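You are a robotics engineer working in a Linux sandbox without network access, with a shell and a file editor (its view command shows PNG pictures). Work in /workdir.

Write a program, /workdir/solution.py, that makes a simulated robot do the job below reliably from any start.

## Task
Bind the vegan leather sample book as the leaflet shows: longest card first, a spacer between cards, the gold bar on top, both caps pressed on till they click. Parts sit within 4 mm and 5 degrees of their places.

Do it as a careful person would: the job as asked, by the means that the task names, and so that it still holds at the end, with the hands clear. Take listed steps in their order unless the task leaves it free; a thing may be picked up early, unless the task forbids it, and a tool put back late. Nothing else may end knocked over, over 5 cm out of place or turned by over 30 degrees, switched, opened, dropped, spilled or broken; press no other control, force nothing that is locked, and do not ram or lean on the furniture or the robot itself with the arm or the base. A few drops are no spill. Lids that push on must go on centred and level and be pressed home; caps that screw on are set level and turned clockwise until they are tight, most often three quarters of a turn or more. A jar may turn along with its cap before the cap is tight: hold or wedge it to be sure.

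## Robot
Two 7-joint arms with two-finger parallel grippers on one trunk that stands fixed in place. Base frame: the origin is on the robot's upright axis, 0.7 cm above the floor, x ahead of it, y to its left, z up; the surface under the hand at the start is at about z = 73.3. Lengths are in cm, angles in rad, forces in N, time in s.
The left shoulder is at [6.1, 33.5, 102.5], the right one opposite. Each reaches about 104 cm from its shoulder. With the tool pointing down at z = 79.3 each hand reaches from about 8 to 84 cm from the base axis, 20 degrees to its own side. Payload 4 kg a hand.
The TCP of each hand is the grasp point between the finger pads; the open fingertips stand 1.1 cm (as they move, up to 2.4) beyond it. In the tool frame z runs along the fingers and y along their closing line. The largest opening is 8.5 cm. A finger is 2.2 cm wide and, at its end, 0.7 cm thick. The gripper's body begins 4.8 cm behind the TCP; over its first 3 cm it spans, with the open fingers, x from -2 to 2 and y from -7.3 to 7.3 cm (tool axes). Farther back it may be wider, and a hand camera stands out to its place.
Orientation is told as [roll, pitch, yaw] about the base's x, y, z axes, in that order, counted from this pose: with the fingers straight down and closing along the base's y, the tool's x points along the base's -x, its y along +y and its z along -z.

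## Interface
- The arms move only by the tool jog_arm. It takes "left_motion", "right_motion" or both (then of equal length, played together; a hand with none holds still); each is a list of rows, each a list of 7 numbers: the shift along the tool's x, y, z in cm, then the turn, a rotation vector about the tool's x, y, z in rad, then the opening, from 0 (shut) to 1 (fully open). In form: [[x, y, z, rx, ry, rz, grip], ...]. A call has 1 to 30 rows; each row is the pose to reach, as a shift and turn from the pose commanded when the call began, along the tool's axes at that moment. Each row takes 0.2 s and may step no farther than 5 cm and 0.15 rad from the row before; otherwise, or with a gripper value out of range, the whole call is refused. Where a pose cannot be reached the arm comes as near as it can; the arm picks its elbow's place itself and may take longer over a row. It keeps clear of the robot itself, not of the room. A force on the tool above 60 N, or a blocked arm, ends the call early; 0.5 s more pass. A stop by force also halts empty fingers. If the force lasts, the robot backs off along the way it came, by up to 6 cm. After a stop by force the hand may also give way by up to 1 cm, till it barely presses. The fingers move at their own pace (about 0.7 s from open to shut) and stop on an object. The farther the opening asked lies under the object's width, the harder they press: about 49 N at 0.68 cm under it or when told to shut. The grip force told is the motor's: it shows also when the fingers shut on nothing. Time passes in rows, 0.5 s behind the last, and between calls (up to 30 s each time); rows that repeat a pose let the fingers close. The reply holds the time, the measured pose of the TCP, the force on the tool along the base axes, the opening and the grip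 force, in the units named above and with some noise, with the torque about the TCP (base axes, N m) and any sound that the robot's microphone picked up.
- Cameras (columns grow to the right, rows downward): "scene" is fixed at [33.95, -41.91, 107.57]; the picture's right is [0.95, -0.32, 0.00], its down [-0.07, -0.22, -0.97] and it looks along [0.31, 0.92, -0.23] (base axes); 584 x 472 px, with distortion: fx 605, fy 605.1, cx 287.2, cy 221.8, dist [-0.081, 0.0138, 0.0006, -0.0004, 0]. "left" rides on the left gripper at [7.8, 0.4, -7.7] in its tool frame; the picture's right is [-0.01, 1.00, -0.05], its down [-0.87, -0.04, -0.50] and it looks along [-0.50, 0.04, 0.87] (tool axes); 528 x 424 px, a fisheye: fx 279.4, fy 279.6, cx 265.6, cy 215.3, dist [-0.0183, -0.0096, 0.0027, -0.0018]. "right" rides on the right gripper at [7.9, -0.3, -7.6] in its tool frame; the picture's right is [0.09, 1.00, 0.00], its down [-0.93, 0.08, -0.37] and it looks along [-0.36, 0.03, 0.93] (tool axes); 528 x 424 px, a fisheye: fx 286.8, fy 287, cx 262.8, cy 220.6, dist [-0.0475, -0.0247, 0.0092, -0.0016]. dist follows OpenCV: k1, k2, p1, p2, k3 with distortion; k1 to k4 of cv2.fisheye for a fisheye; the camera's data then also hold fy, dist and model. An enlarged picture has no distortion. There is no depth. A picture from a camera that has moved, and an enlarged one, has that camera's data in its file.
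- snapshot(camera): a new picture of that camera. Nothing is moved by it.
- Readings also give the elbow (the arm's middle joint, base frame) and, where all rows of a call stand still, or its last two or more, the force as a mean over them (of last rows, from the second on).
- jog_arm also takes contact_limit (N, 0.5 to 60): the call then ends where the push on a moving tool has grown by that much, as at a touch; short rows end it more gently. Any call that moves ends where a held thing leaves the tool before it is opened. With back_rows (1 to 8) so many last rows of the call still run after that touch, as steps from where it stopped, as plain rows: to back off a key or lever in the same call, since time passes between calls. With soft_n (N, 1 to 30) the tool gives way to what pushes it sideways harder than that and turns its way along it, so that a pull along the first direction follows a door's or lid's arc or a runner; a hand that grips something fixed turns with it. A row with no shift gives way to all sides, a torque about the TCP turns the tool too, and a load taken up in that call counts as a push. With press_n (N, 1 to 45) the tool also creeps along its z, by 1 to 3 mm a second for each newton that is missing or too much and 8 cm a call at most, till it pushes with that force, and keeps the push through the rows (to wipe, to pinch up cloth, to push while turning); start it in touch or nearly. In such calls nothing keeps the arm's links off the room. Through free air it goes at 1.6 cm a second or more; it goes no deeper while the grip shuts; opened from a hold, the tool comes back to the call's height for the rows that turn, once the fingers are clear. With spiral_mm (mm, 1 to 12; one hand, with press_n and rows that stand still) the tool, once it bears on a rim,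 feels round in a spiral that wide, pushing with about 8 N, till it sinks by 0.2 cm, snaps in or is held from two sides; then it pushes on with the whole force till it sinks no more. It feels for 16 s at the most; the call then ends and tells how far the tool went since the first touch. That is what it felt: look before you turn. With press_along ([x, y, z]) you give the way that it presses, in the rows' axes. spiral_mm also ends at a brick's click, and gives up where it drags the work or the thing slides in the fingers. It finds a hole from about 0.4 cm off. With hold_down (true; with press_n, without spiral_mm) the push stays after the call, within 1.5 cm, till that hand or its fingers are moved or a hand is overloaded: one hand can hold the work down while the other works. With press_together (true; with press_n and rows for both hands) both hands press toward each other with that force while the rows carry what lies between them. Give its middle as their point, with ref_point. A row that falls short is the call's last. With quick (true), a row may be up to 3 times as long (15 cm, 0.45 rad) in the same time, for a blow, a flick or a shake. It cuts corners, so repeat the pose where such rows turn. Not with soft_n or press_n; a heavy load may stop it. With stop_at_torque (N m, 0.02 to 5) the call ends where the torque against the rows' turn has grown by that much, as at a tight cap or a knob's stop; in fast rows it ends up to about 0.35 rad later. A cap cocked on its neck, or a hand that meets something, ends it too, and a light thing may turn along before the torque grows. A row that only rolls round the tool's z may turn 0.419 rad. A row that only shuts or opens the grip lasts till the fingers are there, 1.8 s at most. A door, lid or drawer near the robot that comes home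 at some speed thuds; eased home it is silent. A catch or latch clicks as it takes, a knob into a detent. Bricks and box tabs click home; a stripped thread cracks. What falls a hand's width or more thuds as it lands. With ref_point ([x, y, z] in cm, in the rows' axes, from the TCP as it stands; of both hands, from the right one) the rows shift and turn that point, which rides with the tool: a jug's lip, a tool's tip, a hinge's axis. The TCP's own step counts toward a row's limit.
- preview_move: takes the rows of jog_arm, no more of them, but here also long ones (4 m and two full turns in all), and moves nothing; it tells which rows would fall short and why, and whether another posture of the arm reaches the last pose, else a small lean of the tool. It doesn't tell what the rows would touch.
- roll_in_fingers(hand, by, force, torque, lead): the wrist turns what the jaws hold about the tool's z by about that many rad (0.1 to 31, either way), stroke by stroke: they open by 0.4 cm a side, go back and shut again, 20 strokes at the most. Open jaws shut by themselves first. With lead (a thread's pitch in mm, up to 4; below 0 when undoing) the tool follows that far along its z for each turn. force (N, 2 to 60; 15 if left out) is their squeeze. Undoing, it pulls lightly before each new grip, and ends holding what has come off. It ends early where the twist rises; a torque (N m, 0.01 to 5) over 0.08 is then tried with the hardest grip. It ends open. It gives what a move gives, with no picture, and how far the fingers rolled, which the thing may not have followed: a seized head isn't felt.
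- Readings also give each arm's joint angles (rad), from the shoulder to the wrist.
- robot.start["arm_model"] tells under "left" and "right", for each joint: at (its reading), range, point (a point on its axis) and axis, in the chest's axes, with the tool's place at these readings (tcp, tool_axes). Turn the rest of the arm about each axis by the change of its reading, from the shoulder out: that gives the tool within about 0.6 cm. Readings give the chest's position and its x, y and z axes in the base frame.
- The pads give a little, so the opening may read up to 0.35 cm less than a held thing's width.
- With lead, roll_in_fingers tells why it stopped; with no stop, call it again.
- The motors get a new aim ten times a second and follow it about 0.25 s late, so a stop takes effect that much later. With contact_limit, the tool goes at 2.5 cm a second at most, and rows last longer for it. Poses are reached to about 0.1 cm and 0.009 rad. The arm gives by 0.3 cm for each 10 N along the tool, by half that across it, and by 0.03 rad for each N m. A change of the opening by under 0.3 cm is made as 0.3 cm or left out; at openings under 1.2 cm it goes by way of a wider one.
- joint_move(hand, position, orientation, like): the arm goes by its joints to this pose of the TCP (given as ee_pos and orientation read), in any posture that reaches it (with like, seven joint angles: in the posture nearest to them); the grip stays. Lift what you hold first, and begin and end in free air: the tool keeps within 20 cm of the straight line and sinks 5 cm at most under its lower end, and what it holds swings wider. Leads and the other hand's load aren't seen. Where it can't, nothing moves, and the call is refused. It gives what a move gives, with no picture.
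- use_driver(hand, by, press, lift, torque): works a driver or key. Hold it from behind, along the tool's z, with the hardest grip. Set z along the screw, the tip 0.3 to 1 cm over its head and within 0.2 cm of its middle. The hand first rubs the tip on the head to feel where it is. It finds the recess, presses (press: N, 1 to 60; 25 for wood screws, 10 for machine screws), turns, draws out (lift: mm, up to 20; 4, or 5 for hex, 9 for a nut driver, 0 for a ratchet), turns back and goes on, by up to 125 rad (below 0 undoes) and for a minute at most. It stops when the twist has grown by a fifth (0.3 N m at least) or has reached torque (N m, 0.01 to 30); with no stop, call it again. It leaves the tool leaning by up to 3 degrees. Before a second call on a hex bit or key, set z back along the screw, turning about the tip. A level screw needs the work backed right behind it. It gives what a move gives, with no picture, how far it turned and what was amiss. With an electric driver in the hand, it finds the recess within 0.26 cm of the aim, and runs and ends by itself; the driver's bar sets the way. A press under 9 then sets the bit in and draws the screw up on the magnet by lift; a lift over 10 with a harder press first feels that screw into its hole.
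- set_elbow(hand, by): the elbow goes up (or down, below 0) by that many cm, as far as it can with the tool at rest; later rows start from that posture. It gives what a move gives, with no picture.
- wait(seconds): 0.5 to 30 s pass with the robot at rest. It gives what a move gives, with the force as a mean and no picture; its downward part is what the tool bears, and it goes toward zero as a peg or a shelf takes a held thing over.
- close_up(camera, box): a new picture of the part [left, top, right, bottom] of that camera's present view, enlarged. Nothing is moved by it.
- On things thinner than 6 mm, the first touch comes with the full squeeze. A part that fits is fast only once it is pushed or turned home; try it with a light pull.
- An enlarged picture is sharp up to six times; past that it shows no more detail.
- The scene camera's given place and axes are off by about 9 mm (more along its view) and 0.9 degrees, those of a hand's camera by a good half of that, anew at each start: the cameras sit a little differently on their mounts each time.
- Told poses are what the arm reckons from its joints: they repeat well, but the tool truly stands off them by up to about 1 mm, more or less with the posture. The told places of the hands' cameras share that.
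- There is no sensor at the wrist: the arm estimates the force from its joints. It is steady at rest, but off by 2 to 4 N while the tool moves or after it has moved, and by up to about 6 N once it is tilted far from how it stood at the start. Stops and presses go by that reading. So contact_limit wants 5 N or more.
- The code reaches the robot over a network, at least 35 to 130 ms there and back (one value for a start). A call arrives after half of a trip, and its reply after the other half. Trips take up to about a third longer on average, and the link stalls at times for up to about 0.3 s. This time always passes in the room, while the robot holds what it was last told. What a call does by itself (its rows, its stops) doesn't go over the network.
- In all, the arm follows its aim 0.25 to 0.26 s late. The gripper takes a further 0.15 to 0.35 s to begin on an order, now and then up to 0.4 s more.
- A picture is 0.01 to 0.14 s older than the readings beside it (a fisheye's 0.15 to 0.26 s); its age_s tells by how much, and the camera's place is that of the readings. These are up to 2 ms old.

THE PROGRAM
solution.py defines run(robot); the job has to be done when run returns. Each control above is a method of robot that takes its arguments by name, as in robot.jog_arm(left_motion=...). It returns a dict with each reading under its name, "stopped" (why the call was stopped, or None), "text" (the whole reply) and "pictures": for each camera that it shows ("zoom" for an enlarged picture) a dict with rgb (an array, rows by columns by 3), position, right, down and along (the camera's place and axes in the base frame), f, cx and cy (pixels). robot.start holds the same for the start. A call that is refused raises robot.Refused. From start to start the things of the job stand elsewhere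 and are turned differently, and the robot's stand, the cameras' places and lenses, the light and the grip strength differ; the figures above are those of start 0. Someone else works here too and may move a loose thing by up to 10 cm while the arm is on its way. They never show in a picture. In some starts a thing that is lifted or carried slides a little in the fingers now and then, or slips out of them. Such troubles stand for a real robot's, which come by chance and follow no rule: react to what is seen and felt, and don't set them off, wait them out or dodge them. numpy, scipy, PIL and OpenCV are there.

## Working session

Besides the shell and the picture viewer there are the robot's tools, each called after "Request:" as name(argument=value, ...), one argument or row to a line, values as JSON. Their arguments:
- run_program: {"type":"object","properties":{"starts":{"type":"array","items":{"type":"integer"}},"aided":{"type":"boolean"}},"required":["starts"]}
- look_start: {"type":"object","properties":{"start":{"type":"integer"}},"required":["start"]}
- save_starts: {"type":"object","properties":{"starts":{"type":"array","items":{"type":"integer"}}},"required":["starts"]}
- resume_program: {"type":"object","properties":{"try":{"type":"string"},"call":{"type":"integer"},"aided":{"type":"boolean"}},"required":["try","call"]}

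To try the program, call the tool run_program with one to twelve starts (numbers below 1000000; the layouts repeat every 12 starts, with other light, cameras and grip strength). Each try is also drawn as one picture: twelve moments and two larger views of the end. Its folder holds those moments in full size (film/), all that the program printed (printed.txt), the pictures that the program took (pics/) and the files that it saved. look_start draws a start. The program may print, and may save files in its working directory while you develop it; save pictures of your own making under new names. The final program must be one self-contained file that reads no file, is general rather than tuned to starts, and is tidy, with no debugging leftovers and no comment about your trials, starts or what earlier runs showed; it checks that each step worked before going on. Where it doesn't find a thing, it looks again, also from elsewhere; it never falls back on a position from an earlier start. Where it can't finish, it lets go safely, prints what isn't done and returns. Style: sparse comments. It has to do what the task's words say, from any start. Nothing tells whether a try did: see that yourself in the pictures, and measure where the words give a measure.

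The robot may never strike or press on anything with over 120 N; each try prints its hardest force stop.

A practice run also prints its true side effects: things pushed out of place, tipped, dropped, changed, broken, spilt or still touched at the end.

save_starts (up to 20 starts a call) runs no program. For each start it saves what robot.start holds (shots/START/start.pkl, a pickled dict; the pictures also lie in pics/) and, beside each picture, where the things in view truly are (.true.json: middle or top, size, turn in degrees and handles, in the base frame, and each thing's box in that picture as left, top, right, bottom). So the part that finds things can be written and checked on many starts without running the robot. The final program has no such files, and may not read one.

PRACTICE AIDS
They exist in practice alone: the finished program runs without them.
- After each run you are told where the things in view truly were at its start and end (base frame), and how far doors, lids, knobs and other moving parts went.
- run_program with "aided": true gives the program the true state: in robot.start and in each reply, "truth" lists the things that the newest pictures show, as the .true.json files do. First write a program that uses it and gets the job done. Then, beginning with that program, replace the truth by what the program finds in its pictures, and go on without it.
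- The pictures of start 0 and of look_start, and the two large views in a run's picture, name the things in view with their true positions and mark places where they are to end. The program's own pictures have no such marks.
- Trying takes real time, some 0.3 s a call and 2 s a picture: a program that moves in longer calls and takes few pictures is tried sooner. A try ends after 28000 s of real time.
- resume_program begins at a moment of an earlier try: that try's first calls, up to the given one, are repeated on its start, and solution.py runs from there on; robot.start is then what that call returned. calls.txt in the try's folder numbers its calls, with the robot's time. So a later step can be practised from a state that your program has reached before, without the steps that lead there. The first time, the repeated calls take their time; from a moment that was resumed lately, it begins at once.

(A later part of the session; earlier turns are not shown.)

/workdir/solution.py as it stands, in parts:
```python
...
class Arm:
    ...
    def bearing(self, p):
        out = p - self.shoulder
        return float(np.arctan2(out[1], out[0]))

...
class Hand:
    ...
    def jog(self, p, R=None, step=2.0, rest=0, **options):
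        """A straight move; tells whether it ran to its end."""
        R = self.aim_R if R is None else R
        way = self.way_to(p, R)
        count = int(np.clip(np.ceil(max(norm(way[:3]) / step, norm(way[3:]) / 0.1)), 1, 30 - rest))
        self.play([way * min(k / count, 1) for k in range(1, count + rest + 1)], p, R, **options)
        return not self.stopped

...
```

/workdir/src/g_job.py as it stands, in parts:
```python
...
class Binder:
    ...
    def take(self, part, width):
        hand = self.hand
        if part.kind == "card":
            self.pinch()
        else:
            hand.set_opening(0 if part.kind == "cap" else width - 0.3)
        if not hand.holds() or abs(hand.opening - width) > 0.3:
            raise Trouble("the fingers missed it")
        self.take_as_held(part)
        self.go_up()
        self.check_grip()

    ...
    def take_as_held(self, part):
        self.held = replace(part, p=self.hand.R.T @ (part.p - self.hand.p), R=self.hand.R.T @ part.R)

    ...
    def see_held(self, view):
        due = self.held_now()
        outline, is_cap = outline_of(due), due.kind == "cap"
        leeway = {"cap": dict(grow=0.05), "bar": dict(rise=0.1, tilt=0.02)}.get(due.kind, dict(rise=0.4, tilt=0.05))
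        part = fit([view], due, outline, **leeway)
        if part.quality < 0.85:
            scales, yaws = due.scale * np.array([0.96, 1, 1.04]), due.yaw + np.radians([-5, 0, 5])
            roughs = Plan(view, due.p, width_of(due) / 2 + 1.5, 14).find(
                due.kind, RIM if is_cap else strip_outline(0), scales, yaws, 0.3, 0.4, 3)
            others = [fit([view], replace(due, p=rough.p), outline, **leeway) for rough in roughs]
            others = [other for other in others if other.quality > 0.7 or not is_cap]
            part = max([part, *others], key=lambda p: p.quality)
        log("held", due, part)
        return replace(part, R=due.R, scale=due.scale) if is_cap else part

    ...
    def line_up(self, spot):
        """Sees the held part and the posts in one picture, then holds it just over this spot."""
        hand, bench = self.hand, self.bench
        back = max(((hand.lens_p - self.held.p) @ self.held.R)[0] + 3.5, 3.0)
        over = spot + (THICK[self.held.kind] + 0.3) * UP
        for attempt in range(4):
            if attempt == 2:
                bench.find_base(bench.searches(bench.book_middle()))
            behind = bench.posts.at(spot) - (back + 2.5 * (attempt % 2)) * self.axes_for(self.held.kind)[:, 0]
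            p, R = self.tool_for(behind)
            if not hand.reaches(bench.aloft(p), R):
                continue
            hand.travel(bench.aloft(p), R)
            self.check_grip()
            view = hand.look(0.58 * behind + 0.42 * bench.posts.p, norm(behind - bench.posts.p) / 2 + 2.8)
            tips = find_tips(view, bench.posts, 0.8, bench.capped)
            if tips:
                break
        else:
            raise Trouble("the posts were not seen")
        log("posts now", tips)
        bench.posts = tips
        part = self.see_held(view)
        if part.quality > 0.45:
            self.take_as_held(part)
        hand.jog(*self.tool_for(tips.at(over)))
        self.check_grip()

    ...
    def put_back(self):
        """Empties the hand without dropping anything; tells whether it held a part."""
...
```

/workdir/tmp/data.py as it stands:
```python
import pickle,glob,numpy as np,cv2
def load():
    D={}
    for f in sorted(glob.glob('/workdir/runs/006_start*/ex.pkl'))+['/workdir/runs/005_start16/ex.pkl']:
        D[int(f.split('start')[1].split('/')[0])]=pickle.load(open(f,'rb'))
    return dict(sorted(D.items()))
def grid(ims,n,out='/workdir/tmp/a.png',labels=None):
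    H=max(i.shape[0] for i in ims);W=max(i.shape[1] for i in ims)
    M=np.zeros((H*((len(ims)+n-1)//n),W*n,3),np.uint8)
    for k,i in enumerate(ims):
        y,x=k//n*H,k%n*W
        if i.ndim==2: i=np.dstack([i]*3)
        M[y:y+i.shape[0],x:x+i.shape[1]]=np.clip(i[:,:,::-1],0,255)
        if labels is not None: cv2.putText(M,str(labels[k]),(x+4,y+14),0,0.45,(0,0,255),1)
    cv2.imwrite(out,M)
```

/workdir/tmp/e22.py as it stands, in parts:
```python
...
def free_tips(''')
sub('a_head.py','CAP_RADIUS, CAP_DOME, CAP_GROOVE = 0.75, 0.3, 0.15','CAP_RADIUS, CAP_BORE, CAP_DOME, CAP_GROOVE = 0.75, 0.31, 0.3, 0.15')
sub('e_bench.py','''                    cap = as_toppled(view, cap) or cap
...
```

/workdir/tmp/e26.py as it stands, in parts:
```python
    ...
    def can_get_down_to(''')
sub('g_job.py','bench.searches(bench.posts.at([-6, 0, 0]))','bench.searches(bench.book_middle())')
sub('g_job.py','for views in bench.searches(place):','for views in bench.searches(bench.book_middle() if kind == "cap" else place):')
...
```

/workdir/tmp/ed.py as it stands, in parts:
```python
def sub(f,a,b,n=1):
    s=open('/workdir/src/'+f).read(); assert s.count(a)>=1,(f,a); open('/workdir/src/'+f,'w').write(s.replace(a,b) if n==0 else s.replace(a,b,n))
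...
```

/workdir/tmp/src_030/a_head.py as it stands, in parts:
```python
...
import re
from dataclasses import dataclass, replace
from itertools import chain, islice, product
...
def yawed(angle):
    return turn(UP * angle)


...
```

```bash
cd /workdir && cp -r src tmp/src_031 && cat > tmp/e.py <<'EOF'
from ed import *
sub('g_job.py','''            others = [other for other in others if other.quality > 0.7 or not is_cap]
''','')
sub('g_job.py','''        if part.quality > 0.45:
            self.take_as_held(part)''','''        if part.quality > (0.7 if part.kind == "cap" else 0.45):
            self.take_as_held(part)''')
sub('g_job.py','''        hand = self.hand
        hand.jog(hand.p + yawed(hand.arm.bearing(hand.p)) @ [-20, 0, 12])''','''        hand = self.hand
        if self.held:
            with suppress(Trouble, self.robot.Refused):
                self.put_back()
        hand.jog(hand.p + yawed(hand.arm.bearing(hand.p)) @ [-20, 0, 12])''')
sub('a_head.py','''from dataclasses''','''from contextlib import suppress
from dataclasses''')
EOF
cd tmp && python3 e.py && cd .. && python3 release.py && python3 -m pyflakes solution.py 2>&1 | head; grep -n '#' solution.py; awk 'length>120' solution.py | wc -l; grep -n -B2 -A2 '^# ----' solution.py | head -60
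```

```text
undefined set()
unused set() set()
lines 1621 longest 120 prints 12
python3.13: No module named pyflakes
18:# Proportions of the kit in cm; their common scale is measured.
30:ALOFT = 3.6  # the TCP's height over the posts when the hand travels
31:SHOULDER_STIFFNESS = 55000  # N cm for each rad
61:# ---------------------------------------------------------------- pictures
167:# ---------------------------------------------------------------- shapes
189:# An outline has one row for each edge point: x, y, z, its normal's x and y, and the wall's height.
225:    # Where a wall shows, the edge found may be its top or its foot.
280:# ---------------------------------------------------------------- finding things
535:# ---------------------------------------------------------------- the hand
699:# ---------------------------------------------------------------- the bench
1031:# ---------------------------------------------------------------- grasps
1216:# ---------------------------------------------------------------- the job
1223:        self.held = None  # in the tool's frame
1270:    # Taking a part
1402:    # The part in the hand
1470:    # Binding
0
59-
60-
61:# ---------------------------------------------------------------- pictures
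62-
63-class View:
--
165-
166-
167:# ---------------------------------------------------------------- shapes
168-
169-@dataclass(eq=False)
--
278-
279-
280:# ---------------------------------------------------------------- finding things
281-
282-HALF_TURN = np.radians(np.arange(0, 180, 5))
--
533-
534-
535:# ---------------------------------------------------------------- the hand
536-
537-def leaning(heading, lean):
--
697-
698-
699:# ---------------------------------------------------------------- the bench
700-
701-TABLE_GRID = np.stack(np.meshgrid(np.arange(25, 105, 0.35), np.arange(-5, 95, 0.35), [0.0]), -1)[:, :, 0]
--
1029-
1030-
1031:# ---------------------------------------------------------------- grasps
1032-
1033-@dataclass(eq=False)
--
1214-
1215-
1216:# ---------------------------------------------------------------- the job
1217-
1218-class Binder:
```

Request:
run_program(
  starts=[137,138,139,140,141,142,143,144,145,146,147,148],
)

```text
start 137: the program ran to its end; ended at 785 s after 550 calls; force stops 0; side effects: none; picture: runs/032_start137/film.png
truly, at the start (base frame, cm): sample book base middle [75.2, 43.5, 77.5], turned -86.0 degrees; cork sample card middle [71.1, 72.6, 75.6], turned -86.0 degrees; spacer strip middle [53.3, 52.5, 75.4], turned 177.0 degrees; vinyl sample card middle [74.3, 29.9, 75.6], turned -94.0 degrees; spacer strip middle [53.9, 47.6, 75.4], turned -17.0 degrees; pineapple sample card middle [74.4, 21.2, 75.6], turned -94.0 degrees; spacer strip middle [54.3, 43.1, 75.4], turned 179.0 degrees; grape sample card middle [73.7, 64.1, 75.6], turned -86.0 degrees; spacer strip middle [54.9, 38.4, 75.4], turned -175.0 degrees; cactus sample card middle [57.9, 31.2, 75.7], turned -94.0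 degrees; spacer strip middle [61.0, 53.2, 75.4], turned -159.0 degrees; mushroom sample card middle [56.0, 71.6, 75.6], turned -86.0 degrees; spacer strip middle [61.0, 48.8, 75.4], turned 1.0 degrees; algae sample card middle [58.6, 22.4, 75.6], turned -94.0 degrees; spacer strip middle [61.8, 43.8, 75.4], turned -177.0 degrees; apple sample card middle [58.0, 63.0, 75.6], turned -86.0 degrees
truly, at the end (base frame, cm): sample book base middle [75.3, 43.6, 77.5], turned -86.0 degrees; cork sample card middle [75.2, 43.6, 75.7], turned -86.0 degrees; spacer strip middle [82.1, 44.1, 77.6], turned 95.0 degrees; vinyl sample card middle [75.9, 43.7, 76.3], turned -86.0 degrees; spacer strip middle [82.1, 44.1, 75.9], turned 94.0 degrees; pineapple sample card middle [76.5, 43.7, 76.9], turned -85.0 degrees; spacer strip middle [82.1, 44.1, 78.2], turned -86.0 degrees; grape sample card middle [77.3, 43.8, 77.4], turned -86.0 degrees; spacer strip middle [82.1, 44.1, 78.8], turned -85.0 degrees; cactus sample card middle [77.9, 43.8, 78.0], turned -86.0 degrees; spacer strip middle [82.1, 44.1, 77.0], turned -85.0 degrees; mushroom sample card middle [78.6, 43.8, 78.6], turned -86.0 degrees; spacer strip middle [82.1, 44.1, 76.4], turned -86.0 degrees; algae sample card middle [79.3, 43.8, 79.2], turned -85.0 degrees; spacer strip middle [82.1, 44.1, 79.3], turned 94.0 degrees; apple sample card middle [80.0, 44.0, 79.8], turned -86.0 degrees
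The book is bound and both caps have clicked.

start 138: the program ran to its end; ended at 803 s after 577 calls; force stops 0; side effects: none; picture: runs/032_start138/film.png
truly, at the start (base frame, cm): sample book base middle [74.8, 40.9, 77.4], turned -75.0 degrees; cork sample card middle [70.9, 65.2, 75.6], turned -93.0 degrees; spacer strip middle [53.0, 50.8, 75.6], turned -5.0 degrees; vinyl sample card middle [70.4, 24.3, 75.6], turned -100.0 degrees; spacer strip middle [52.4, 46.3, 75.6], turned 177.0 degrees; pineapple sample card middle [69.5, 15.0, 75.6], turned -100.0 degrees; spacer strip middle [52.0, 41.4, 75.6], turned -173.0 degrees; grape sample card middle [72.4, 55.8, 75.6], turned -93.0 degrees; spacer strip middle [52.0, 36.6, 75.6], turned -20.0 degrees; cactus sample card middle [55.7, 26.8, 75.6], turned -100.0 degrees; spacer strip middle [59.7, 50.2, 75.6], turned 174.0 degrees; mushroom sample card middle [57.3, 65.9, 75.6], turned -93.0 degrees; spacer strip middle [59.2, 45.5, 75.6], turned 168.0 degrees; algae sample card middle [55.4, 17.4, 75.6], turned -100.0 degrees; spacer strip middle [58.9, 40.3, 75.6], turned -2.0 degrees; apple sample card middle [58.1, 56.5, 75.6], turned -93.0 degrees
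truly, at the end (base frame, cm): sample book base middle [74.8, 40.9, 77.4], turned -74.0 degrees; cork sample card middle [74.7, 40.9, 75.8], turned -75.0 degrees; spacer strip middle [80.8, 42.6, 78.0], turned -74.0 degrees; vinyl sample card middle [75.3, 41.1, 76.3], turned -74.0 degrees; spacer strip middle [80.9, 42.6, 79.1], turned 106.0 degrees; pineapple sample card middle [76.0, 41.2, 76.8], turned -74.0 degrees; spacer strip middle [80.8, 42.6, 77.0], turned 106.0 degrees; grape sample card middle [76.6, 41.4, 77.3], turned -74.0 degrees; spacer strip middle [80.8, 42.7, 76.4], turned -74.0 degrees; cactus sample card middle [77.1, 41.5, 77.8], turned -74.0 degrees; spacer strip middle [80.8, 42.6, 77.5], turned 106.0 degrees; mushroom sample card middle [77.7, 41.8, 78.4], turned -74.0 degrees; spacer strip middle [80.8, 42.7, 78.5], turned 106.0 degrees; algae sample card middle [78.3, 41.9, 78.9], turned -74.0 degrees; spacer strip middle [80.8, 42.6, 75.9], turned -75.0 degrees; apple sample card middle [78.9, 42.1, 79.4], turned -75.0 degrees
The book is bound and both caps have clicked.

start 139: the program ran to its end; ended at 97 s after 52 calls; force stops 0; side effects: none; picture: runs/032_start139/film.png
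truly, at the start (base frame, cm): sample book base middle [76.4, 45.9, 77.4], turned -165.0 degrees; cork sample card middle [68.5, 75.3, 75.7], turned -81.0 degrees; spacer strip middle [49.4, 53.2, 75.5], turned -155.0 degrees; vinyl sample card middle [65.5, 31.1, 75.7], turned -85.0 degrees; spacer strip middle [50.4, 47.7, 75.5], turned -168.0 degrees; pineapple sample card middle [66.9, 22.0, 75.7], turned -85.0 degrees; spacer strip middle [51.2, 43.6, 75.5], turned 19.0 degrees; grape sample card middle [71.9, 66.6, 75.7], turned -81.0 degrees; spacer strip middle [52.6, 38.6, 75.5], turned -11.0 degrees; cactus sample card middle [49.2, 29.7, 75.7], turned -85.0 degrees; spacer strip middle [57.0, 55.0, 75.5], turned 178.0 degrees; mushroom sample card middle [53.7, 73.0, 75.7], turned -81.0 degrees; spacer strip middle [57.8, 50.1, 75.5], turned -176.0 degrees; algae sample card middle [51.3, 20.7, 75.7], turned -85.0 degrees; spacer strip middle [58.8, 45.0, 75.5], turned 13.0 degrees; apple sample card middle [56.4, 64.2, 75.7], turned -81.0 degrees
truly, at the end (base frame, cm): sample book base middle [76.4, 45.9, 77.4], turned -165.0 degrees; cork sample card middle [68.5, 75.3, 75.7], turned -81.0 degrees; spacer strip middle [49.4, 53.2, 75.5], turned -155.0 degrees; vinyl sample card middle [65.5, 31.1, 75.7], turned -85.0 degrees; spacer strip middle [50.4, 47.7, 75.5], turned -168.0 degrees; pineapple sample card middle [66.9, 22.0, 75.7], turned -85.0 degrees; spacer strip middle [51.2, 43.6, 75.5], turned 19.0 degrees; grape sample card middle [71.9, 66.6, 75.7], turned -81.0 degrees; spacer strip middle [52.6, 38.6, 75.5], turned -11.0 degrees; cactus sample card middle [49.2, 29.7, 75.7], turned -85.0 degrees; spacer strip middle [57.0, 55.0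, 75.5], turned 178.0 degrees; mushroom sample card middle [53.7, 73.0, 75.7], turned -81.0 degrees; spacer strip middle [57.8, 50.1, 75.5], turned -176.0 degrees; algae sample card middle [51.3, 20.7, 75.7], turned -85.0 degrees; spacer strip middle [58.8, 45.0, 75.5], turned 13.0 degrees; apple sample card middle [56.4, 64.2, 75.7], turned -81.0 degrees
Stopped at the card 1: a pose is out of reach. Not done: card 1, spacer, card 2, spacer, card 3, spacer, card 4, spacer, card 5, spacer, card 6, spacer, card 7, spacer, card 8, bar, cap, cap.

start 140: the program ran to its end; ended at 141 s after 85 calls; force stops 0; side effects: none; picture: runs/032_start140/film.png
truly, at the start (base frame, cm): sample book base middle [71.4, 50.2, 78.6], turned -175.0 degrees; cork sample card middle [67.0, 73.2, 76.9], turned -93.0 degrees; spacer strip middle [45.3, 54.8, 76.8], turned 24.0 degrees; vinyl sample card middle [69.1, 35.5, 76.9], turned -80.0 degrees; spacer strip middle [47.3, 50.3, 76.8], turned 14.0 degrees; pineapple sample card middle [71.3, 27.1, 76.9], turned -80.0 degrees; spacer strip middle [49.1, 44.6, 76.8], turned 20.0 degrees; grape sample card middle [68.5, 64.5, 76.9], turned -93.0 degrees; spacer strip middle [50.9, 39.7, 76.8], turned 18.0 degrees; cactus sample card middle [53.9, 32.8, 76.9], turned -80.0 degrees; spacer strip middle [51.6, 57.6, 76.8], turned -163.0 degrees; mushroom sample card middle [52.8, 73.9, 76.9], turned -93.0 degrees; spacer strip middle [53.7, 52.6, 76.8], turned 41.0 degrees; algae sample card middle [56.6, 24.5, 76.9], turned -80.0 degrees; spacer strip middle [55.7, 47.2, 76.8], turned -137.0 degrees; apple sample card middle [53.7, 65.2, 76.9], turned -93.0 degrees
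truly, at the end (base frame, cm): sample book base middle [74.4, 49.8, 78.6], turned -176.0 degrees; cork sample card middle [67.0, 73.2, 76.9], turned -93.0 degrees; spacer strip middle [45.3, 54.8, 76.8], turned 24.0 degrees; vinyl sample card middle [69.1, 35.5, 76.9], turned -80.0 degrees; spacer strip middle [47.3, 50.3, 76.8], turned 14.0 degrees; pineapple sample card middle [71.3, 27.1, 76.9], turned -80.0 degrees; spacer strip middle [49.1, 44.6, 76.8], turned 20.0 degrees; grape sample card middle [68.5, 64.5, 76.9], turned -93.0 degrees; spacer strip middle [50.9, 39.7, 76.8], turned 18.0 degrees; cactus sample card middle [53.9, 32.8, 76.9], turned -80.0 degrees; spacer strip middle [51.6, 57.6, 76.8], turned -163.0 degrees; mushroom sample card middle [52.8, 73.9, 76.9], turned -93.0 degrees; spacer strip middle [53.7, 52.6, 76.8], turned 41.0 degrees; algae sample card middle [56.6, 24.5, 76.9], turned -80.0 degrees; spacer strip middle [55.7, 47.2, 76.8], turned -137.0 degrees; apple sample card middle [53.7, 65.2, 76.9], turned -93.0 degrees
Stopped at the card 1: a pose is out of reach. Not done: card 1, spacer, card 2, spacer, card 3, spacer, card 4, spacer, card 5, spacer, card 6, spacer, card 7, spacer, card 8, bar, cap, cap.

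start 141: the program ran to its end; ended at 744 s after 533 calls; force stops 0; side effects: none; picture: runs/032_start141/film.png
truly, at the start (base frame, cm): sample book base middle [66.9, 51.9, 77.3], turned -103.0 degrees; cork sample card middle [69.9, 78.5, 75.7], turned -91.0 degrees; spacer strip middle [43.1, 58.9, 75.5], turned 9.0 degrees; vinyl sample card middle [70.2, 34.7, 75.7], turned -84.0 degrees; spacer strip middle [42.8, 53.7, 75.5], turned -12.0 degrees; pineapple sample card middle [71.8, 25.1, 75.7], turned -84.0 degrees; spacer strip middle [42.3, 48.7, 75.5], turned -7.0 degrees; grape sample card middle [71.6, 68.8, 75.7], turned -91.0 degrees; spacer strip middle [42.3, 43.8, 75.5], turned -4.0 degrees; cactus sample card middle [55.7, 33.3, 75.7], turned -84.0 degrees; spacer strip middle [50.6, 58.4, 75.5], turned -173.0 degrees; mushroom sample card middle [56.6, 78.7, 75.7], turned -91.0 degrees; spacer strip middle [50.4, 53.3, 75.5], turned 24.0 degrees; algae sample card middle [57.9, 23.7, 75.7], turned -84.0 degrees; spacer strip middle [49.3, 48.5, 75.5], turned -176.0 degrees; apple sample card middle [57.6, 69.0, 75.7], turned -91.0 degrees
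truly, at the end (base frame, cm): sample book base middle [66.9, 51.9, 77.3], turned -103.0 degrees; cork sample card middle [66.8, 51.9, 75.7], turned -103.0 degrees; spacer strip middle [72.9, 50.5, 76.4], turned 77.0 degrees; vinyl sample card middle [67.4, 51.8, 76.2], turned -103.0 degrees; spacer strip middle [72.9, 50.5, 77.4], turned 77.0 degrees; pineapple sample card middle [68.1, 51.6, 76.7], turned -102.0 degrees; spacer strip middle [72.9, 50.5, 79.0], turned 77.0 degrees; grape sample card middle [68.7, 51.4, 77.3], turned -103.0 degrees; spacer strip middle [73.0, 50.5, 78.0], turned 78.0 degrees; cactus sample card middle [69.2, 51.4, 77.8], turned -102.0 degrees; spacer strip middle [72.9, 50.6, 76.9], turned -102.0 degrees; mushroom sample card middle [69.8, 51.2, 78.3], turned -102.0 degrees; spacer strip middle [73.0, 50.6, 75.8], turned 77.0 degrees; algae sample card middle [70.5, 51.1, 78.8], turned -103.0 degrees; spacer strip middle [73.0, 50.6, 78.5], turned -103.0 degrees; apple sample card middle [71.1, 50.9, 79.4], turned -103.0 degrees
The book is bound and both caps have clicked.

start 142: the program ran to its end; ended at 808 s after 542 calls; force stops 0; side effects: none; picture: runs/032_start142/film.png
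truly, at the start (base frame, cm): sample book base middle [68.4, 55.4, 78.4], turned -86.0 degrees; cork sample card middle [70.0, 79.2, 76.4], turned -86.0 degrees; spacer strip middle [43.8, 58.4, 76.4], turned -172.0 degrees; vinyl sample card middle [69.3, 38.4, 76.4], turned -84.0 degrees; spacer strip middle [43.8, 53.2, 76.4], turned 174.0 degrees; pineapple sample card middle [70.8, 29.7, 76.4], turned -84.0 degrees; spacer strip middle [44.4, 48.5, 76.4], turned 2.0 degrees; grape sample card middle [72.5, 70.5, 76.4], turned -86.0 degrees; spacer strip middle [44.6, 44.3, 76.4], turned 170.0 degrees; cactus sample card middle [54.5, 37.0, 76.4], turned -84.0 degrees; spacer strip middle [50.9, 58.4, 76.4], turned 178.0 degrees; mushroom sample card middle [56.4, 78.2, 76.4], turned -86.0 degrees; spacer strip middle [51.4, 54.3, 76.4], turned 2.0 degrees; algae sample card middle [56.6, 28.3, 76.4], turned -84.0 degrees; spacer strip middle [51.5, 49.3, 76.4], turned 5.0 degrees; apple sample card middle [58.2, 69.5, 76.4], turned -86.0 degrees
truly, at the end (base frame, cm): sample book base middle [68.4, 55.4, 78.4], turned -86.0 degrees; cork sample card middle [68.3, 55.4, 76.7], turned -86.0 degrees; spacer strip middle [75.1, 55.9, 80.3], turned -86.0 degrees; vinyl sample card middle [68.9, 55.5, 77.3], turned -86.0 degrees; spacer strip middle [75.1, 56.0, 76.8], turned -85.0 degrees; pineapple sample card middle [69.5, 55.6, 77.8], turned -86.0 degrees; spacer strip middle [75.1, 55.9, 78.5], turned -86.0 degrees; grape sample card middle [70.3, 55.6, 78.4], turned -86.0 degrees; spacer strip middle [75.2, 55.9, 79.1], turned -86.0 degrees; cactus sample card middle [71.0, 55.6, 78.9], turned -86.0 degrees; spacer strip middle [75.1, 56.0, 79.7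], turned 94.0 degrees; mushroom sample card middle [71.6, 55.6, 79.5], turned -86.0 degrees; spacer strip middle [75.1, 55.9, 77.4], turned -86.0 degrees; algae sample card middle [72.4, 55.7, 80.1], turned -85.0 degrees; spacer strip middle [75.1, 55.9, 78.0], turned 94.0 degrees; apple sample card middle [73.0, 55.7, 80.7], turned -86.0 degrees
The book is bound and both caps have clicked.

start 143: the program ran to its end; ended at 717 s after 529 calls; force stops 0; side effects: none; picture: runs/032_start143/film.png
truly, at the start (base frame, cm): sample book base middle [70.0, 46.5, 78.0], turned -101.0 degrees; cork sample card middle [64.7, 73.6, 76.6], turned -96.0 degrees; spacer strip middle [45.8, 53.8, 76.3], turned 11.0 degrees; vinyl sample card middle [68.6, 31.7, 76.6], turned -87.0 degrees; spacer strip middle [46.9, 49.1, 76.3], turned 14.0 degrees; pineapple sample card middle [69.6, 22.4, 76.6], turned -87.0 degrees; spacer strip middle [48.1, 43.6, 76.3], turned -157.0 degrees; grape sample card middle [65.5, 64.0, 76.6], turned -96.0 degrees; spacer strip middle [48.3, 38.3, 76.3], turned 20.0 degrees; cactus sample card middle [53.9, 31.0, 76.6], turned -87.0 degrees; spacer strip middle [53.1, 54.9, 76.3], turned -10.0 degrees; mushroom sample card middle [51.3, 75.1, 76.6], turned -96.0 degrees; spacer strip middle [53.8, 50.1, 76.3], turned 32.0 degrees; algae sample card middle [55.5, 21.7, 76.6], turned -87.0 degrees; spacer strip middle [55.6, 44.9, 76.3], turned 35.0 degrees; apple sample card middle [51.4, 65.6, 76.6], turned -96.0 degrees
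truly, at the end (base frame, cm): sample book base middle [70.1, 46.6, 78.0], turned -101.0 degrees; cork sample card middle [70.0, 46.8, 76.4], turned -102.0 degrees; spacer strip middle [76.0, 45.4, 79.1], turned 78.0 degrees; vinyl sample card middle [70.6, 46.6, 76.9], turned -102.0 degrees; spacer strip middle [76.0, 45.4, 78.6], turned 78.0 degrees; pineapple sample card middle [71.2, 46.4, 77.5], turned -101.0 degrees; spacer strip middle [76.0, 45.5, 77.6], turned -102.0 degrees; grape sample card middle [71.8, 46.4, 78.0], turned -103.0 degrees; spacer strip middle [76.1, 45.4, 78.1], turned 77.0 degrees; cactus sample card middle [72.4, 46.2, 78.5], turned -103.0 degrees; spacer strip middle [76.0, 45.4, 79.7], turned 78.0 degrees; mushroom sample card middle [73.0, 46.1, 79.0], turned -102.0 degrees; spacer strip middle [76.0, 45.5, 77.1], turned 78.0 degrees; algae sample card middle [73.6, 45.9, 79.5], turned -102.0 degrees; spacer strip middle [76.0, 45.5, 76.6], turned 78.0 degrees; apple sample card middle [74.2, 45.8, 80.0], turned -103.0 degrees
The book is bound and both caps have clicked.

start 144: the program ran to its end; ended at 810 s after 563 calls; force stops 0; side effects: none; picture: runs/032_start144/film.png
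truly, at the start (base frame, cm): sample book base middle [80.7, 35.2, 76.9], turned -86.0 degrees; cork sample card middle [74.2, 61.5, 75.3], turned -111.0 degrees; spacer strip middle [60.4, 45.5, 75.2], turned -23.0 degrees; vinyl sample card middle [71.4, 20.1, 75.3], turned -107.0 degrees; spacer strip middle [58.8, 41.4, 75.2], turned -16.0 degrees; pineapple sample card middle [69.3, 11.1, 75.3], turned -107.0 degrees; spacer strip middle [57.0, 37.3, 75.2], turned -11.0 degrees; grape sample card middle [72.7, 52.2, 75.3], turned -111.0 degrees; spacer strip middle [55.4, 32.4, 75.2], turned 174.0 degrees; cactus sample card middle [57.1, 24.5, 75.3], turned -107.0 degrees; spacer strip middle [67.2, 42.8, 75.2], turned -12.0 degrees; mushroom sample card middle [61.4, 66.4, 75.3], turned -111.0 degrees; spacer strip middle [65.0, 38.4, 75.2], turned 164.0 degrees; algae sample card middle [55.6, 15.3, 75.3], turned -107.0 degrees; spacer strip middle [63.4, 33.9, 75.2], turned 147.0 degrees; apple sample card middle [59.2, 57.4, 75.3], turned -111.0 degrees
truly, at the end (base frame, cm): sample book base middle [80.8, 35.2, 76.9], turned -86.0 degrees; cork sample card middle [80.7, 35.2, 75.3], turned -86.0 degrees; spacer strip middle [87.2, 35.6, 77.1], turned -86.0 degrees; vinyl sample card middle [81.3, 35.2, 75.8], turned -86.0 degrees; spacer strip middle [87.1, 35.6, 78.7], turned -86.0 degrees; pineapple sample card middle [81.9, 35.2, 76.4], turned -86.0 degrees; spacer strip middle [87.1, 35.7, 76.0], turned -86.0 degrees; grape sample card middle [82.6, 35.3, 76.9], turned -86.0 degrees; spacer strip middle [87.1, 35.7, 75.4], turned 94.0 degrees; cactus sample card middle [83.2, 35.4, 77.4], turned -86.0 degrees; spacer strip middle [87.2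, 35.6, 77.6], turned -86.0 degrees; mushroom sample card middle [83.9, 35.4, 78.0], turned -86.0 degrees; spacer strip middle [87.1, 35.6, 78.1], turned 94.0 degrees; algae sample card middle [84.5, 35.4, 78.5], turned -86.0 degrees; spacer strip middle [87.1, 35.7, 76.5], turned 94.0 degrees; apple sample card middle [85.1, 35.5, 79.1], turned -86.0 degrees
The book is bound and both caps have clicked.

start 145: the program ran to its end; ended at 864 s after 595 calls; force stops 0; side effects: none; picture: runs/032_start145/film.png
truly, at the start (base frame, cm): sample book base middle [75.2, 37.3, 78.4], turned -101.0 degrees; cork sample card middle [71.6, 65.6, 76.6], turned -89.0 degrees; spacer strip middle [54.1, 48.1, 76.5], turned -12.0 degrees; vinyl sample card middle [70.2, 22.0, 76.6], turned -103.0 degrees; spacer strip middle [52.7, 42.9, 76.5], turned -13.0 degrees; pineapple sample card middle [68.9, 13.1, 76.6], turned -103.0 degrees; spacer strip middle [51.8, 38.2, 76.5], turned -27.0 degrees; grape sample card middle [73.7, 56.7, 76.6], turned -89.0 degrees; spacer strip middle [50.9, 33.5, 76.5], turned 5.0 degrees; cactus sample card middle [55.1, 25.4, 76.6], turned -103.0 degrees; spacer strip middle [61.0, 46.7, 76.5], turned -8.0 degrees; mushroom sample card middle [57.4, 65.4, 76.6], turned -89.0 degrees; spacer strip middle [60.5, 42.0, 76.5], turned -7.0 degrees; algae sample card middle [54.4, 16.3, 76.6], turned -103.0 degrees; spacer strip middle [59.0, 36.5, 76.5], turned 179.0 degrees; apple sample card middle [58.8, 56.4, 76.6], turned -89.0 degrees
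truly, at the end (base frame, cm): sample book base middle [75.4, 37.2, 78.4], turned -102.0 degrees; cork sample card middle [75.3, 37.3, 76.7], turned -102.0 degrees; spacer strip middle [81.7, 35.9, 80.2], turned -101.0 degrees; vinyl sample card middle [75.9, 37.1, 77.3], turned -102.0 degrees; spacer strip middle [81.7, 35.9, 77.4], turned -102.0 degrees; pineapple sample card middle [76.5, 37.0, 77.8], turned -102.0 degrees; spacer strip middle [81.7, 35.9, 78.0], turned 78.0 degrees; grape sample card middle [77.1, 36.9, 78.4], turned -102.0 degrees; spacer strip middle [81.7, 35.9, 79.1], turned -102.0 degrees; cactus sample card middle [77.8, 36.7, 78.9], turned -102.0 degrees; spacer strip middle [81.7, 35.9, 79.6], turned 78.0 degrees; mushroom sample card middle [78.4, 36.6, 79.5], turned -102.0 degrees; spacer strip middle [81.7, 35.9, 76.9], turned 78.0 degrees; algae sample card middle [79.0, 36.5, 80.0], turned -102.0 degrees; spacer strip middle [81.7, 35.9, 78.5], turned -102.0 degrees; apple sample card middle [79.7, 36.3, 80.6], turned -102.0 degrees
The book is bound and both caps have clicked.

start 146: the program ran to its end; ended at 890 s after 597 calls; force stops 0; side effects: none; picture: runs/032_start146/film.png
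truly, at the start (base frame, cm): sample book base middle [71.7, 49.5, 77.4], turned -109.0 degrees; cork sample card middle [67.7, 73.0, 75.6], turned -93.0 degrees; spacer strip middle [48.5, 55.5, 75.3], turned -153.0 degrees; vinyl sample card middle [68.8, 31.6, 75.6], turned -84.0 degrees; spacer strip middle [48.6, 49.8, 75.3], turned 164.0 degrees; pineapple sample card middle [70.4, 22.3, 75.6], turned -84.0 degrees; spacer strip middle [48.3, 45.0, 75.3], turned 175.0 degrees; grape sample card middle [69.3, 63.5, 75.6], turned -93.0 degrees; spacer strip middle [48.0, 39.3, 75.3], turned 179.0 degrees; cactus sample card middle [52.1, 29.9, 75.6], turned -84.0 degrees; spacer strip middle [56.2, 55.5, 75.3], turned 171.0 degrees; mushroom sample card middle [52.4, 73.7, 75.6], turned -93.0 degrees; spacer strip middle [56.4, 50.1, 75.3], turned 5.0 degrees; algae sample card middle [54.4, 20.7, 75.6], turned -84.0 degrees; spacer strip middle [56.3, 44.2, 75.3], turned 174.0 degrees; apple sample card middle [53.3, 64.3, 75.6], turned -93.0 degrees
truly, at the end (base frame, cm): sample book base middle [71.8, 49.6, 77.4], turned -109.0 degrees; cork sample card middle [71.6, 49.6, 75.7], turned -108.0 degrees; spacer strip middle [78.1, 47.5, 75.8], turned 71.0 degrees; vinyl sample card middle [72.3, 49.4, 76.2], turned -109.0 degrees; spacer strip middle [78.1, 47.4, 78.6], turned -109.0 degrees; pineapple sample card middle [72.9, 49.1, 76.8], turned -109.0 degrees; spacer strip middle [78.2, 47.5, 76.4], turned -109.0 degrees; grape sample card middle [73.6, 49.0, 77.3], turned -109.0 degrees; spacer strip middle [78.1, 47.4, 76.9], turned -109.0 degrees; cactus sample card middle [74.2, 48.7, 77.9], turned -109.0 degrees; spacer strip middle [78.1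, 47.4, 78.1], turned -108.0 degrees; mushroom sample card middle [74.8, 48.6, 78.5], turned -109.0 degrees; spacer strip middle [78.1, 47.4, 79.2], turned 71.0 degrees; algae sample card middle [75.5, 48.3, 79.1], turned -109.0 degrees; spacer strip middle [78.1, 47.4, 77.5], turned -109.0 degrees; apple sample card middle [76.1, 48.1, 79.6], turned -109.0 degrees
The book is bound and both caps have clicked.

start 147: the program ran to its end; ended at 771 s after 542 calls; force stops 0; side effects: none; picture: runs/032_start147/film.png
truly, at the start (base frame, cm): sample book base middle [69.3, 52.2, 77.5], turned -75.0 degrees; cork sample card middle [55.6, 79.7, 75.9], turned -70.0 degrees; spacer strip middle [47.2, 56.1, 76.0], turned -154.0 degrees; vinyl sample card middle [69.6, 37.0, 75.9], turned -78.0 degrees; spacer strip middle [48.5, 51.6, 76.0], turned -164.0 degrees; pineapple sample card middle [72.1, 28.9, 75.9], turned -78.0 degrees; spacer strip middle [48.7, 46.9, 76.0], turned 7.0 degrees; grape sample card middle [60.5, 72.5, 75.9], turned -70.0 degrees; spacer strip middle [49.0, 42.6, 76.0], turned -4.0 degrees; cactus sample card middle [53.4, 33.6, 75.9], turned -78.0 degrees; spacer strip middle [55.4, 57.0, 76.0], turned 155.0 degrees; mushroom sample card middle [41.4, 74.4, 75.9], turned -70.0 degrees; spacer strip middle [55.4, 53.0, 76.0], turned -22.0 degrees; algae sample card middle [56.5, 25.6, 75.9], turned -78.0 degrees; spacer strip middle [56.3, 48.3, 76.0], turned -16.0 degrees; apple sample card middle [45.6, 67.0, 75.9], turned -70.0 degrees
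truly, at the end (base frame, cm): sample book base middle [69.4, 52.2, 77.5], turned -75.0 degrees; cork sample card middle [69.3, 52.2, 76.0], turned -75.0 degrees; spacer strip middle [75.1, 53.8, 78.2], turned -75.0 degrees; vinyl sample card middle [69.9, 52.4, 76.5], turned -75.0 degrees; spacer strip middle [75.2, 53.8, 79.2], turned -75.0 degrees; pineapple sample card middle [70.4, 52.5, 77.0], turned -75.0 degrees; spacer strip middle [75.1, 53.8, 78.7], turned -75.0 degrees; grape sample card middle [71.0, 52.7, 77.5], turned -75.0 degrees; spacer strip middle [75.1, 53.8, 77.6], turned -75.0 degrees; cactus sample card middle [71.6, 52.8, 78.0], turned -75.0 degrees; spacer strip middle [75.1, 53.8, 76.1], turned 105.0 degrees; mushroom sample card middle [72.1, 53.0, 78.5], turned -75.0 degrees; spacer strip middle [75.2, 53.8, 76.6], turned -75.0 degrees; algae sample card middle [72.7, 53.2, 79.0], turned -75.0 degrees; spacer strip middle [75.1, 53.8, 77.1], turned -75.0 degrees; apple sample card middle [73.4, 53.3, 79.5], turned -75.0 degrees
The book is bound and both caps have clicked.

start 148: the program ran to its end; ended at 761 s after 538 calls; force stops 0; side effects: none; picture: runs/032_start148/film.png
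truly, at the start (base frame, cm): sample book base middle [81.1, 36.5, 78.3], turned -105.0 degrees; cork sample card middle [83.8, 63.4, 76.3], turned -101.0 degrees; spacer strip middle [55.0, 46.9, 76.2], turned 178.0 degrees; vinyl sample card middle [76.6, 23.3, 76.3], turned -93.0 degrees; spacer strip middle [55.5, 42.3, 76.2], turned 22.0 degrees; pineapple sample card middle [76.9, 14.8, 76.3], turned -93.0 degrees; spacer strip middle [55.5, 37.6, 76.2], turned -7.0 degrees; grape sample card middle [84.1, 54.6, 76.3], turned -101.0 degrees; spacer strip middle [56.0, 32.4, 76.2], turned 177.0 degrees; cactus sample card middle [60.9, 24.2, 76.3], turned -93.0 degrees; spacer strip middle [63.1, 47.9, 76.2], turned 166.0 degrees; mushroom sample card middle [69.6, 66.2, 76.3], turned -101.0 degrees; spacer strip middle [63.0, 42.6, 76.2], turned -179.0 degrees; algae sample card middle [61.7, 15.5, 76.3], turned -93.0 degrees; spacer strip middle [64.0, 38.0, 76.2], turned 12.0 degrees; apple sample card middle [69.2, 57.5, 76.3], turned -101.0 degrees
truly, at the end (base frame, cm): sample book base middle [81.5, 36.4, 78.3], turned -106.0 degrees; cork sample card middle [81.4, 36.4, 76.6], turned -106.0 degrees; spacer strip middle [88.1, 34.4, 77.3], turned -106.0 degrees; vinyl sample card middle [82.0, 36.2, 77.2], turned -106.0 degrees; spacer strip middle [88.1, 34.5, 80.2], turned 75.0 degrees; pineapple sample card middle [82.7, 36.0, 77.7], turned -106.0 degrees; spacer strip middle [88.0, 34.4, 78.5], turned 74.0 degrees; grape sample card middle [83.4, 35.8, 78.3], turned -106.0 degrees; spacer strip middle [88.1, 34.4, 77.9], turned -106.0 degrees; cactus sample card middle [84.0, 35.6, 78.9], turned -106.0 degrees; spacer strip middle [88.1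, 34.5, 79.1], turned -106.0 degrees; mushroom sample card middle [84.6, 35.4, 79.5], turned -105.0 degrees; spacer strip middle [88.0, 34.4, 79.6], turned -106.0 degrees; algae sample card middle [85.3, 35.2, 80.0], turned -105.0 degrees; spacer strip middle [88.0, 34.4, 76.7], turned 74.0 degrees; apple sample card middle [85.9, 35.0, 80.6], turned -105.0 degrees
The book is bound and both caps have clicked.
```

View /workdir/runs/032_start139/film.png

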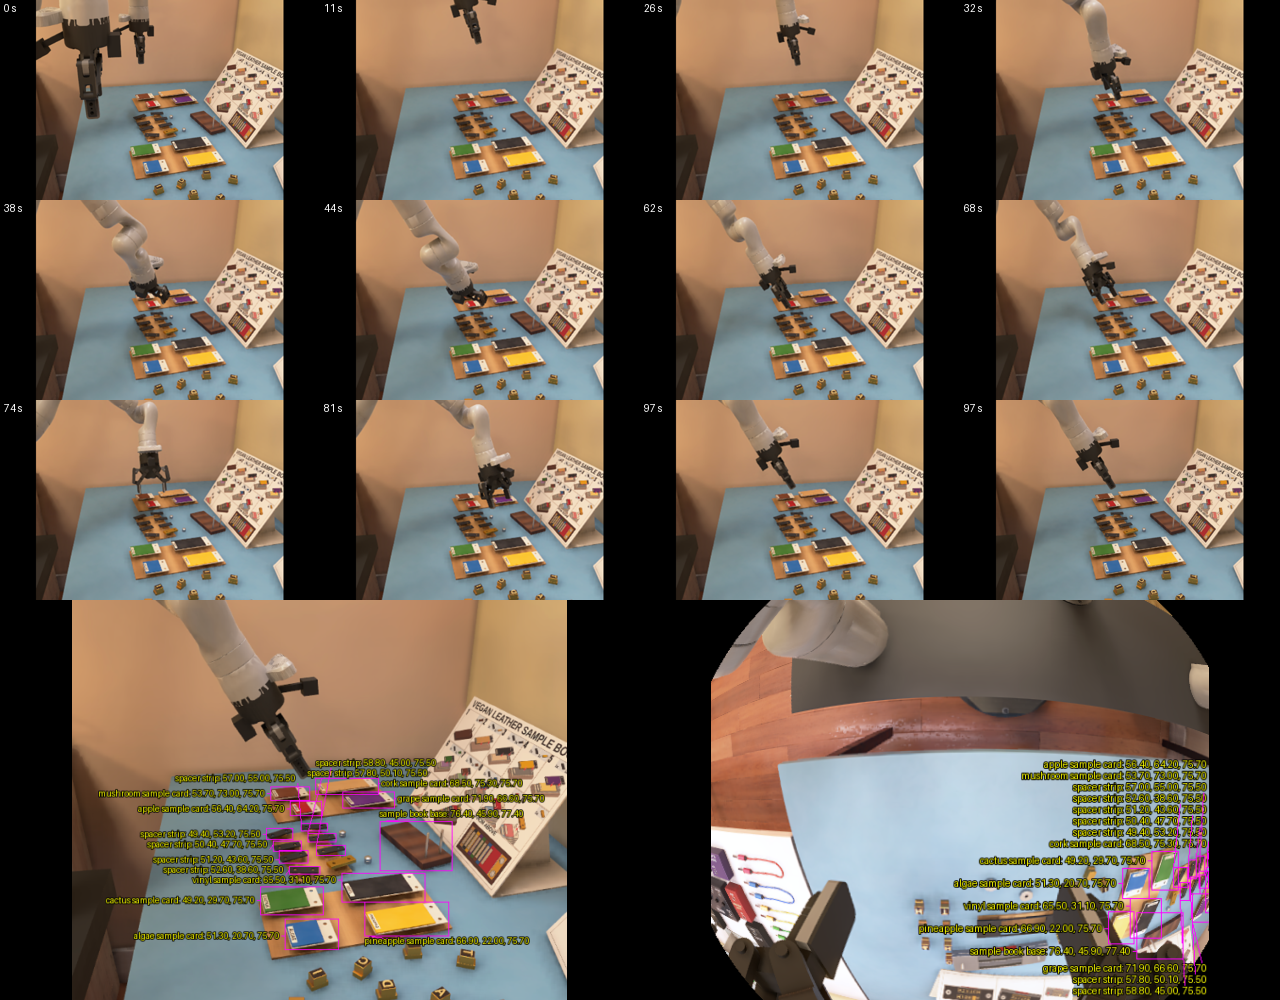

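```bash
cd /workdir; ls runs/032_start139 runs/032_start139/pics | head -70; tail -8 runs/032_start139/calls.txt | cut -c1-220; ls shots | wc -l; ls shots | tr '\n' ' '; cat tmp/v.py | head -60
```

```text
runs/032_start139:
calls.txt
film
film.png
pics
printed.txt
solution.py

runs/032_start139/pics:
000_left.json
000_left.png
000_right.json
000_right.png
000_scene.json
000_scene.png
006_zoom.json
006_zoom.png
007_zoom.json
007_zoom.png
011_zoom.json
011_zoom.png
012_zoom.json
012_zoom.png
015_zoom.json
015_zoom.png
016_zoom.json
016_zoom.png
021_zoom.json
021_zoom.png
029_zoom.json
029_zoom.png
039_zoom.json
039_zoom.png
048_zoom.json
048_zoom.png
053_zoom.json
053_zoom.png
060_zoom.json
060_zoom.png
063_zoom.json
063_zoom.png
45 83.5 s joint_move
46 86.8 s joint_move
47 87.8 s wait
48 87.9 s close_up
49 89.4 s joint_move
50 90.4 s wait
51 90.5 s close_up
52 96.5 s jog_arm
20
0 1 10 100003 11 12 13 16 19 2 20 24 3 31 4 5 6 7 8 9 import sys,time,pickle;sys.path.insert(0,'/workdir/tmp')
from data import *
import glob
for f in sorted(glob.glob('/workdir/src/[a-y]_*.py')): exec(compile(open(f).read(),f,'exec'))
np.set_printoptions(suppress=True,precision=3,linewidth=170)
def S(a):
    if isinstance(a, Part):
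        t = np.degrees(twist(yawed(-a.yaw) @ a.R))
        return "<%s%s %s yaw %.1f tilt %.1f %.1f s%.3f q%.2f>" % (a.kind, a.rank if a.rank >= 0 else "", a.p.round(2), np.degrees(a.yaw), t[0], t[1], a.scale, a.quality)
    return "%.3f" % a if isinstance(a, float) else str(a)
def say(*a): print(*map(S,a))
def log(*a): pass
def V(p,m=None): return View(p,p['tp'],p['tR'],p['w'],p.get('mount',np.zeros(6)) if m is None else m)
def draw(v,items,up=1):
    im=v.image.copy();im[v.clear==0]*=np.array([0.6,1.3,0.6]);im=np.clip(im,0,255).astype(np.uint8)
    im=cv2.resize(im,None,fx=up,fy=up,interpolation=cv2.INTER_CUBIC if up>1 else cv2.INTER_AREA)
    for part,o,txt in items:
        for u in (v.project(part.at(o[:,:3]))+0.5)*up-0.5:
            if 0<=u[0]<im.shape[1]-1 and 0<=u[1]<im.shape[0]-1: im[int(round(u[1])),int(round(u[0]))]=(255,0,255)
        u=v.project(part.p)*up;cv2.putText(im,txt,(int(u[0])-20,int(u[1])),0,0.4,(0,255,0),1)
    return im
def bench_of(state):
    st=pickle.loads(state); b=Bench(None)
    for k,v in st['bench'].items():
        setattr(b,k,[Part(**x) for x in v] if isinstance(v,list) else Part(**v) if isinstance(v,dict) else v)
    return b,st
def run_data(d):
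    return pickle.load(open(d+'/ex.pkl','rb')),pickle.load(open(d+'/states.pkl','rb'))
```

Request:
save_starts(
  starts=[139,140,147,200,201,202,203,204,205,206,207,208,209,210,211,212,213,214,215,216],
)

```text
shots/139: start.pkl, pics/000_scene.true.json, pics/000_right.true.json, pics/000_left.true.json
shots/140: start.pkl, pics/000_scene.true.json, pics/000_right.true.json, pics/000_left.true.json
shots/147: start.pkl, pics/000_scene.true.json, pics/000_right.true.json, pics/000_left.true.json
shots/200: start.pkl, pics/000_scene.true.json, pics/000_right.true.json, pics/000_left.true.json
shots/201: start.pkl, pics/000_scene.true.json, pics/000_right.true.json, pics/000_left.true.json
shots/202: start.pkl, pics/000_scene.true.json, pics/000_right.true.json, pics/000_left.true.json
shots/203: start.pkl, pics/000_scene.true.json, pics/000_right.true.json, pics/000_left.true.json
shots/204: start.pkl, pics/000_scene.true.json, pics/000_right.true.json, pics/000_left.true.json
shots/205: start.pkl, pics/000_scene.true.json, pics/000_right.true.json, pics/000_left.true.json
shots/206: start.pkl, pics/000_scene.true.json, pics/000_right.true.json, pics/000_left.true.json
shots/207: start.pkl, pics/000_scene.true.json, pics/000_right.true.json, pics/000_left.true.json
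shots/208: start.pkl, pics/000_scene.true.json, pics/000_right.true.json, pics/000_left.true.json
shots/209: start.pkl, pics/000_scene.true.json, pics/000_right.true.json, pics/000_left.true.json
shots/210: start.pkl, pics/000_scene.true.json, pics/000_right.true.json, pics/000_left.true.json
shots/211: start.pkl, pics/000_scene.true.json, pics/000_right.true.json, pics/000_left.true.json
shots/212: start.pkl, pics/000_scene.true.json, pics/000_right.true.json, pics/000_left.true.json
shots/213: start.pkl, pics/000_scene.true.json, pics/000_right.true.json, pics/000_left.true.json
shots/214: start.pkl, pics/000_scene.true.json, pics/000_right.true.json, pics/000_left.true.json
shots/215: start.pkl, pics/000_scene.true.json, pics/000_right.true.json, pics/000_left.true.json
shots/216: start.pkl, pics/000_scene.true.json, pics/000_right.true.json, pics/000_left.true.json
```

Request:
save_starts(
  starts=[217,218,219,220,221,222,223,224,225,226,227,228,229,230,231,232,233,234,235,236],
)

```text
shots/217: start.pkl, pics/000_scene.true.json, pics/000_right.true.json, pics/000_left.true.json
shots/218: start.pkl, pics/000_scene.true.json, pics/000_right.true.json, pics/000_left.true.json
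shots/219: start.pkl, pics/000_scene.true.json, pics/000_right.true.json, pics/000_left.true.json
shots/220: start.pkl, pics/000_scene.true.json, pics/000_right.true.json, pics/000_left.true.json
shots/221: start.pkl, pics/000_scene.true.json, pics/000_right.true.json, pics/000_left.true.json
shots/222: start.pkl, pics/000_scene.true.json, pics/000_right.true.json, pics/000_left.true.json
shots/223: start.pkl, pics/000_scene.true.json, pics/000_right.true.json, pics/000_left.true.json
shots/224: start.pkl, pics/000_scene.true.json, pics/000_right.true.json, pics/000_left.true.json
shots/225: start.pkl, pics/000_scene.true.json, pics/000_right.true.json, pics/000_left.true.json
shots/226: start.pkl, pics/000_scene.true.json, pics/000_right.true.json, pics/000_left.true.json
shots/227: start.pkl, pics/000_scene.true.json, pics/000_right.true.json, pics/000_left.true.json
shots/228: start.pkl, pics/000_scene.true.json, pics/000_right.true.json, pics/000_left.true.json
shots/229: start.pkl, pics/000_scene.true.json, pics/000_right.true.json, pics/000_left.true.json
shots/230: start.pkl, pics/000_scene.true.json, pics/000_right.true.json, pics/000_left.true.json
shots/231: start.pkl, pics/000_scene.true.json, pics/000_right.true.json, pics/000_left.true.json
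shots/232: start.pkl, pics/000_scene.true.json, pics/000_right.true.json, pics/000_left.true.json
shots/233: start.pkl, pics/000_scene.true.json, pics/000_right.true.json, pics/000_left.true.json
shots/234: start.pkl, pics/000_scene.true.json, pics/000_right.true.json, pics/000_left.true.json
shots/235: start.pkl, pics/000_scene.true.json, pics/000_right.true.json, pics/000_left.true.json
shots/236: start.pkl, pics/000_scene.true.json, pics/000_right.true.json, pics/000_left.true.json
```

Request:
save_starts(
  starts=[237,238,239,240,241,242,243,244,245,246,247,248,249,250,251,252,253,254,255,256],
)

```text
shots/237: start.pkl, pics/000_scene.true.json, pics/000_right.true.json, pics/000_left.true.json
shots/238: start.pkl, pics/000_scene.true.json, pics/000_right.true.json, pics/000_left.true.json
shots/239: start.pkl, pics/000_scene.true.json, pics/000_right.true.json, pics/000_left.true.json
shots/240: start.pkl, pics/000_scene.true.json, pics/000_right.true.json, pics/000_left.true.json
shots/241: start.pkl, pics/000_scene.true.json, pics/000_right.true.json, pics/000_left.true.json
shots/242: start.pkl, pics/000_scene.true.json, pics/000_right.true.json, pics/000_left.true.json
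shots/243: start.pkl, pics/000_scene.true.json, pics/000_right.true.json, pics/000_left.true.json
shots/244: start.pkl, pics/000_scene.true.json, pics/000_right.true.json, pics/000_left.true.json
shots/245: start.pkl, pics/000_scene.true.json, pics/000_right.true.json, pics/000_left.true.json
shots/246: start.pkl, pics/000_scene.true.json, pics/000_right.true.json, pics/000_left.true.json
shots/247: start.pkl, pics/000_scene.true.json, pics/000_right.true.json, pics/000_left.true.json
shots/248: start.pkl, pics/000_scene.true.json, pics/000_right.true.json, pics/000_left.true.json
shots/249: start.pkl, pics/000_scene.true.json, pics/000_right.true.json, pics/000_left.true.json
shots/250: start.pkl, pics/000_scene.true.json, pics/000_right.true.json, pics/000_left.true.json
shots/251: start.pkl, pics/000_scene.true.json, pics/000_right.true.json, pics/000_left.true.json
shots/252: start.pkl, pics/000_scene.true.json, pics/000_right.true.json, pics/000_left.true.json
shots/253: start.pkl, pics/000_scene.true.json, pics/000_right.true.json, pics/000_left.true.json
shots/254: start.pkl, pics/000_scene.true.json, pics/000_right.true.json, pics/000_left.true.json
shots/255: start.pkl, pics/000_scene.true.json, pics/000_right.true.json, pics/000_left.true.json
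shots/256: start.pkl, pics/000_scene.true.json, pics/000_right.true.json, pics/000_left.true.json
```

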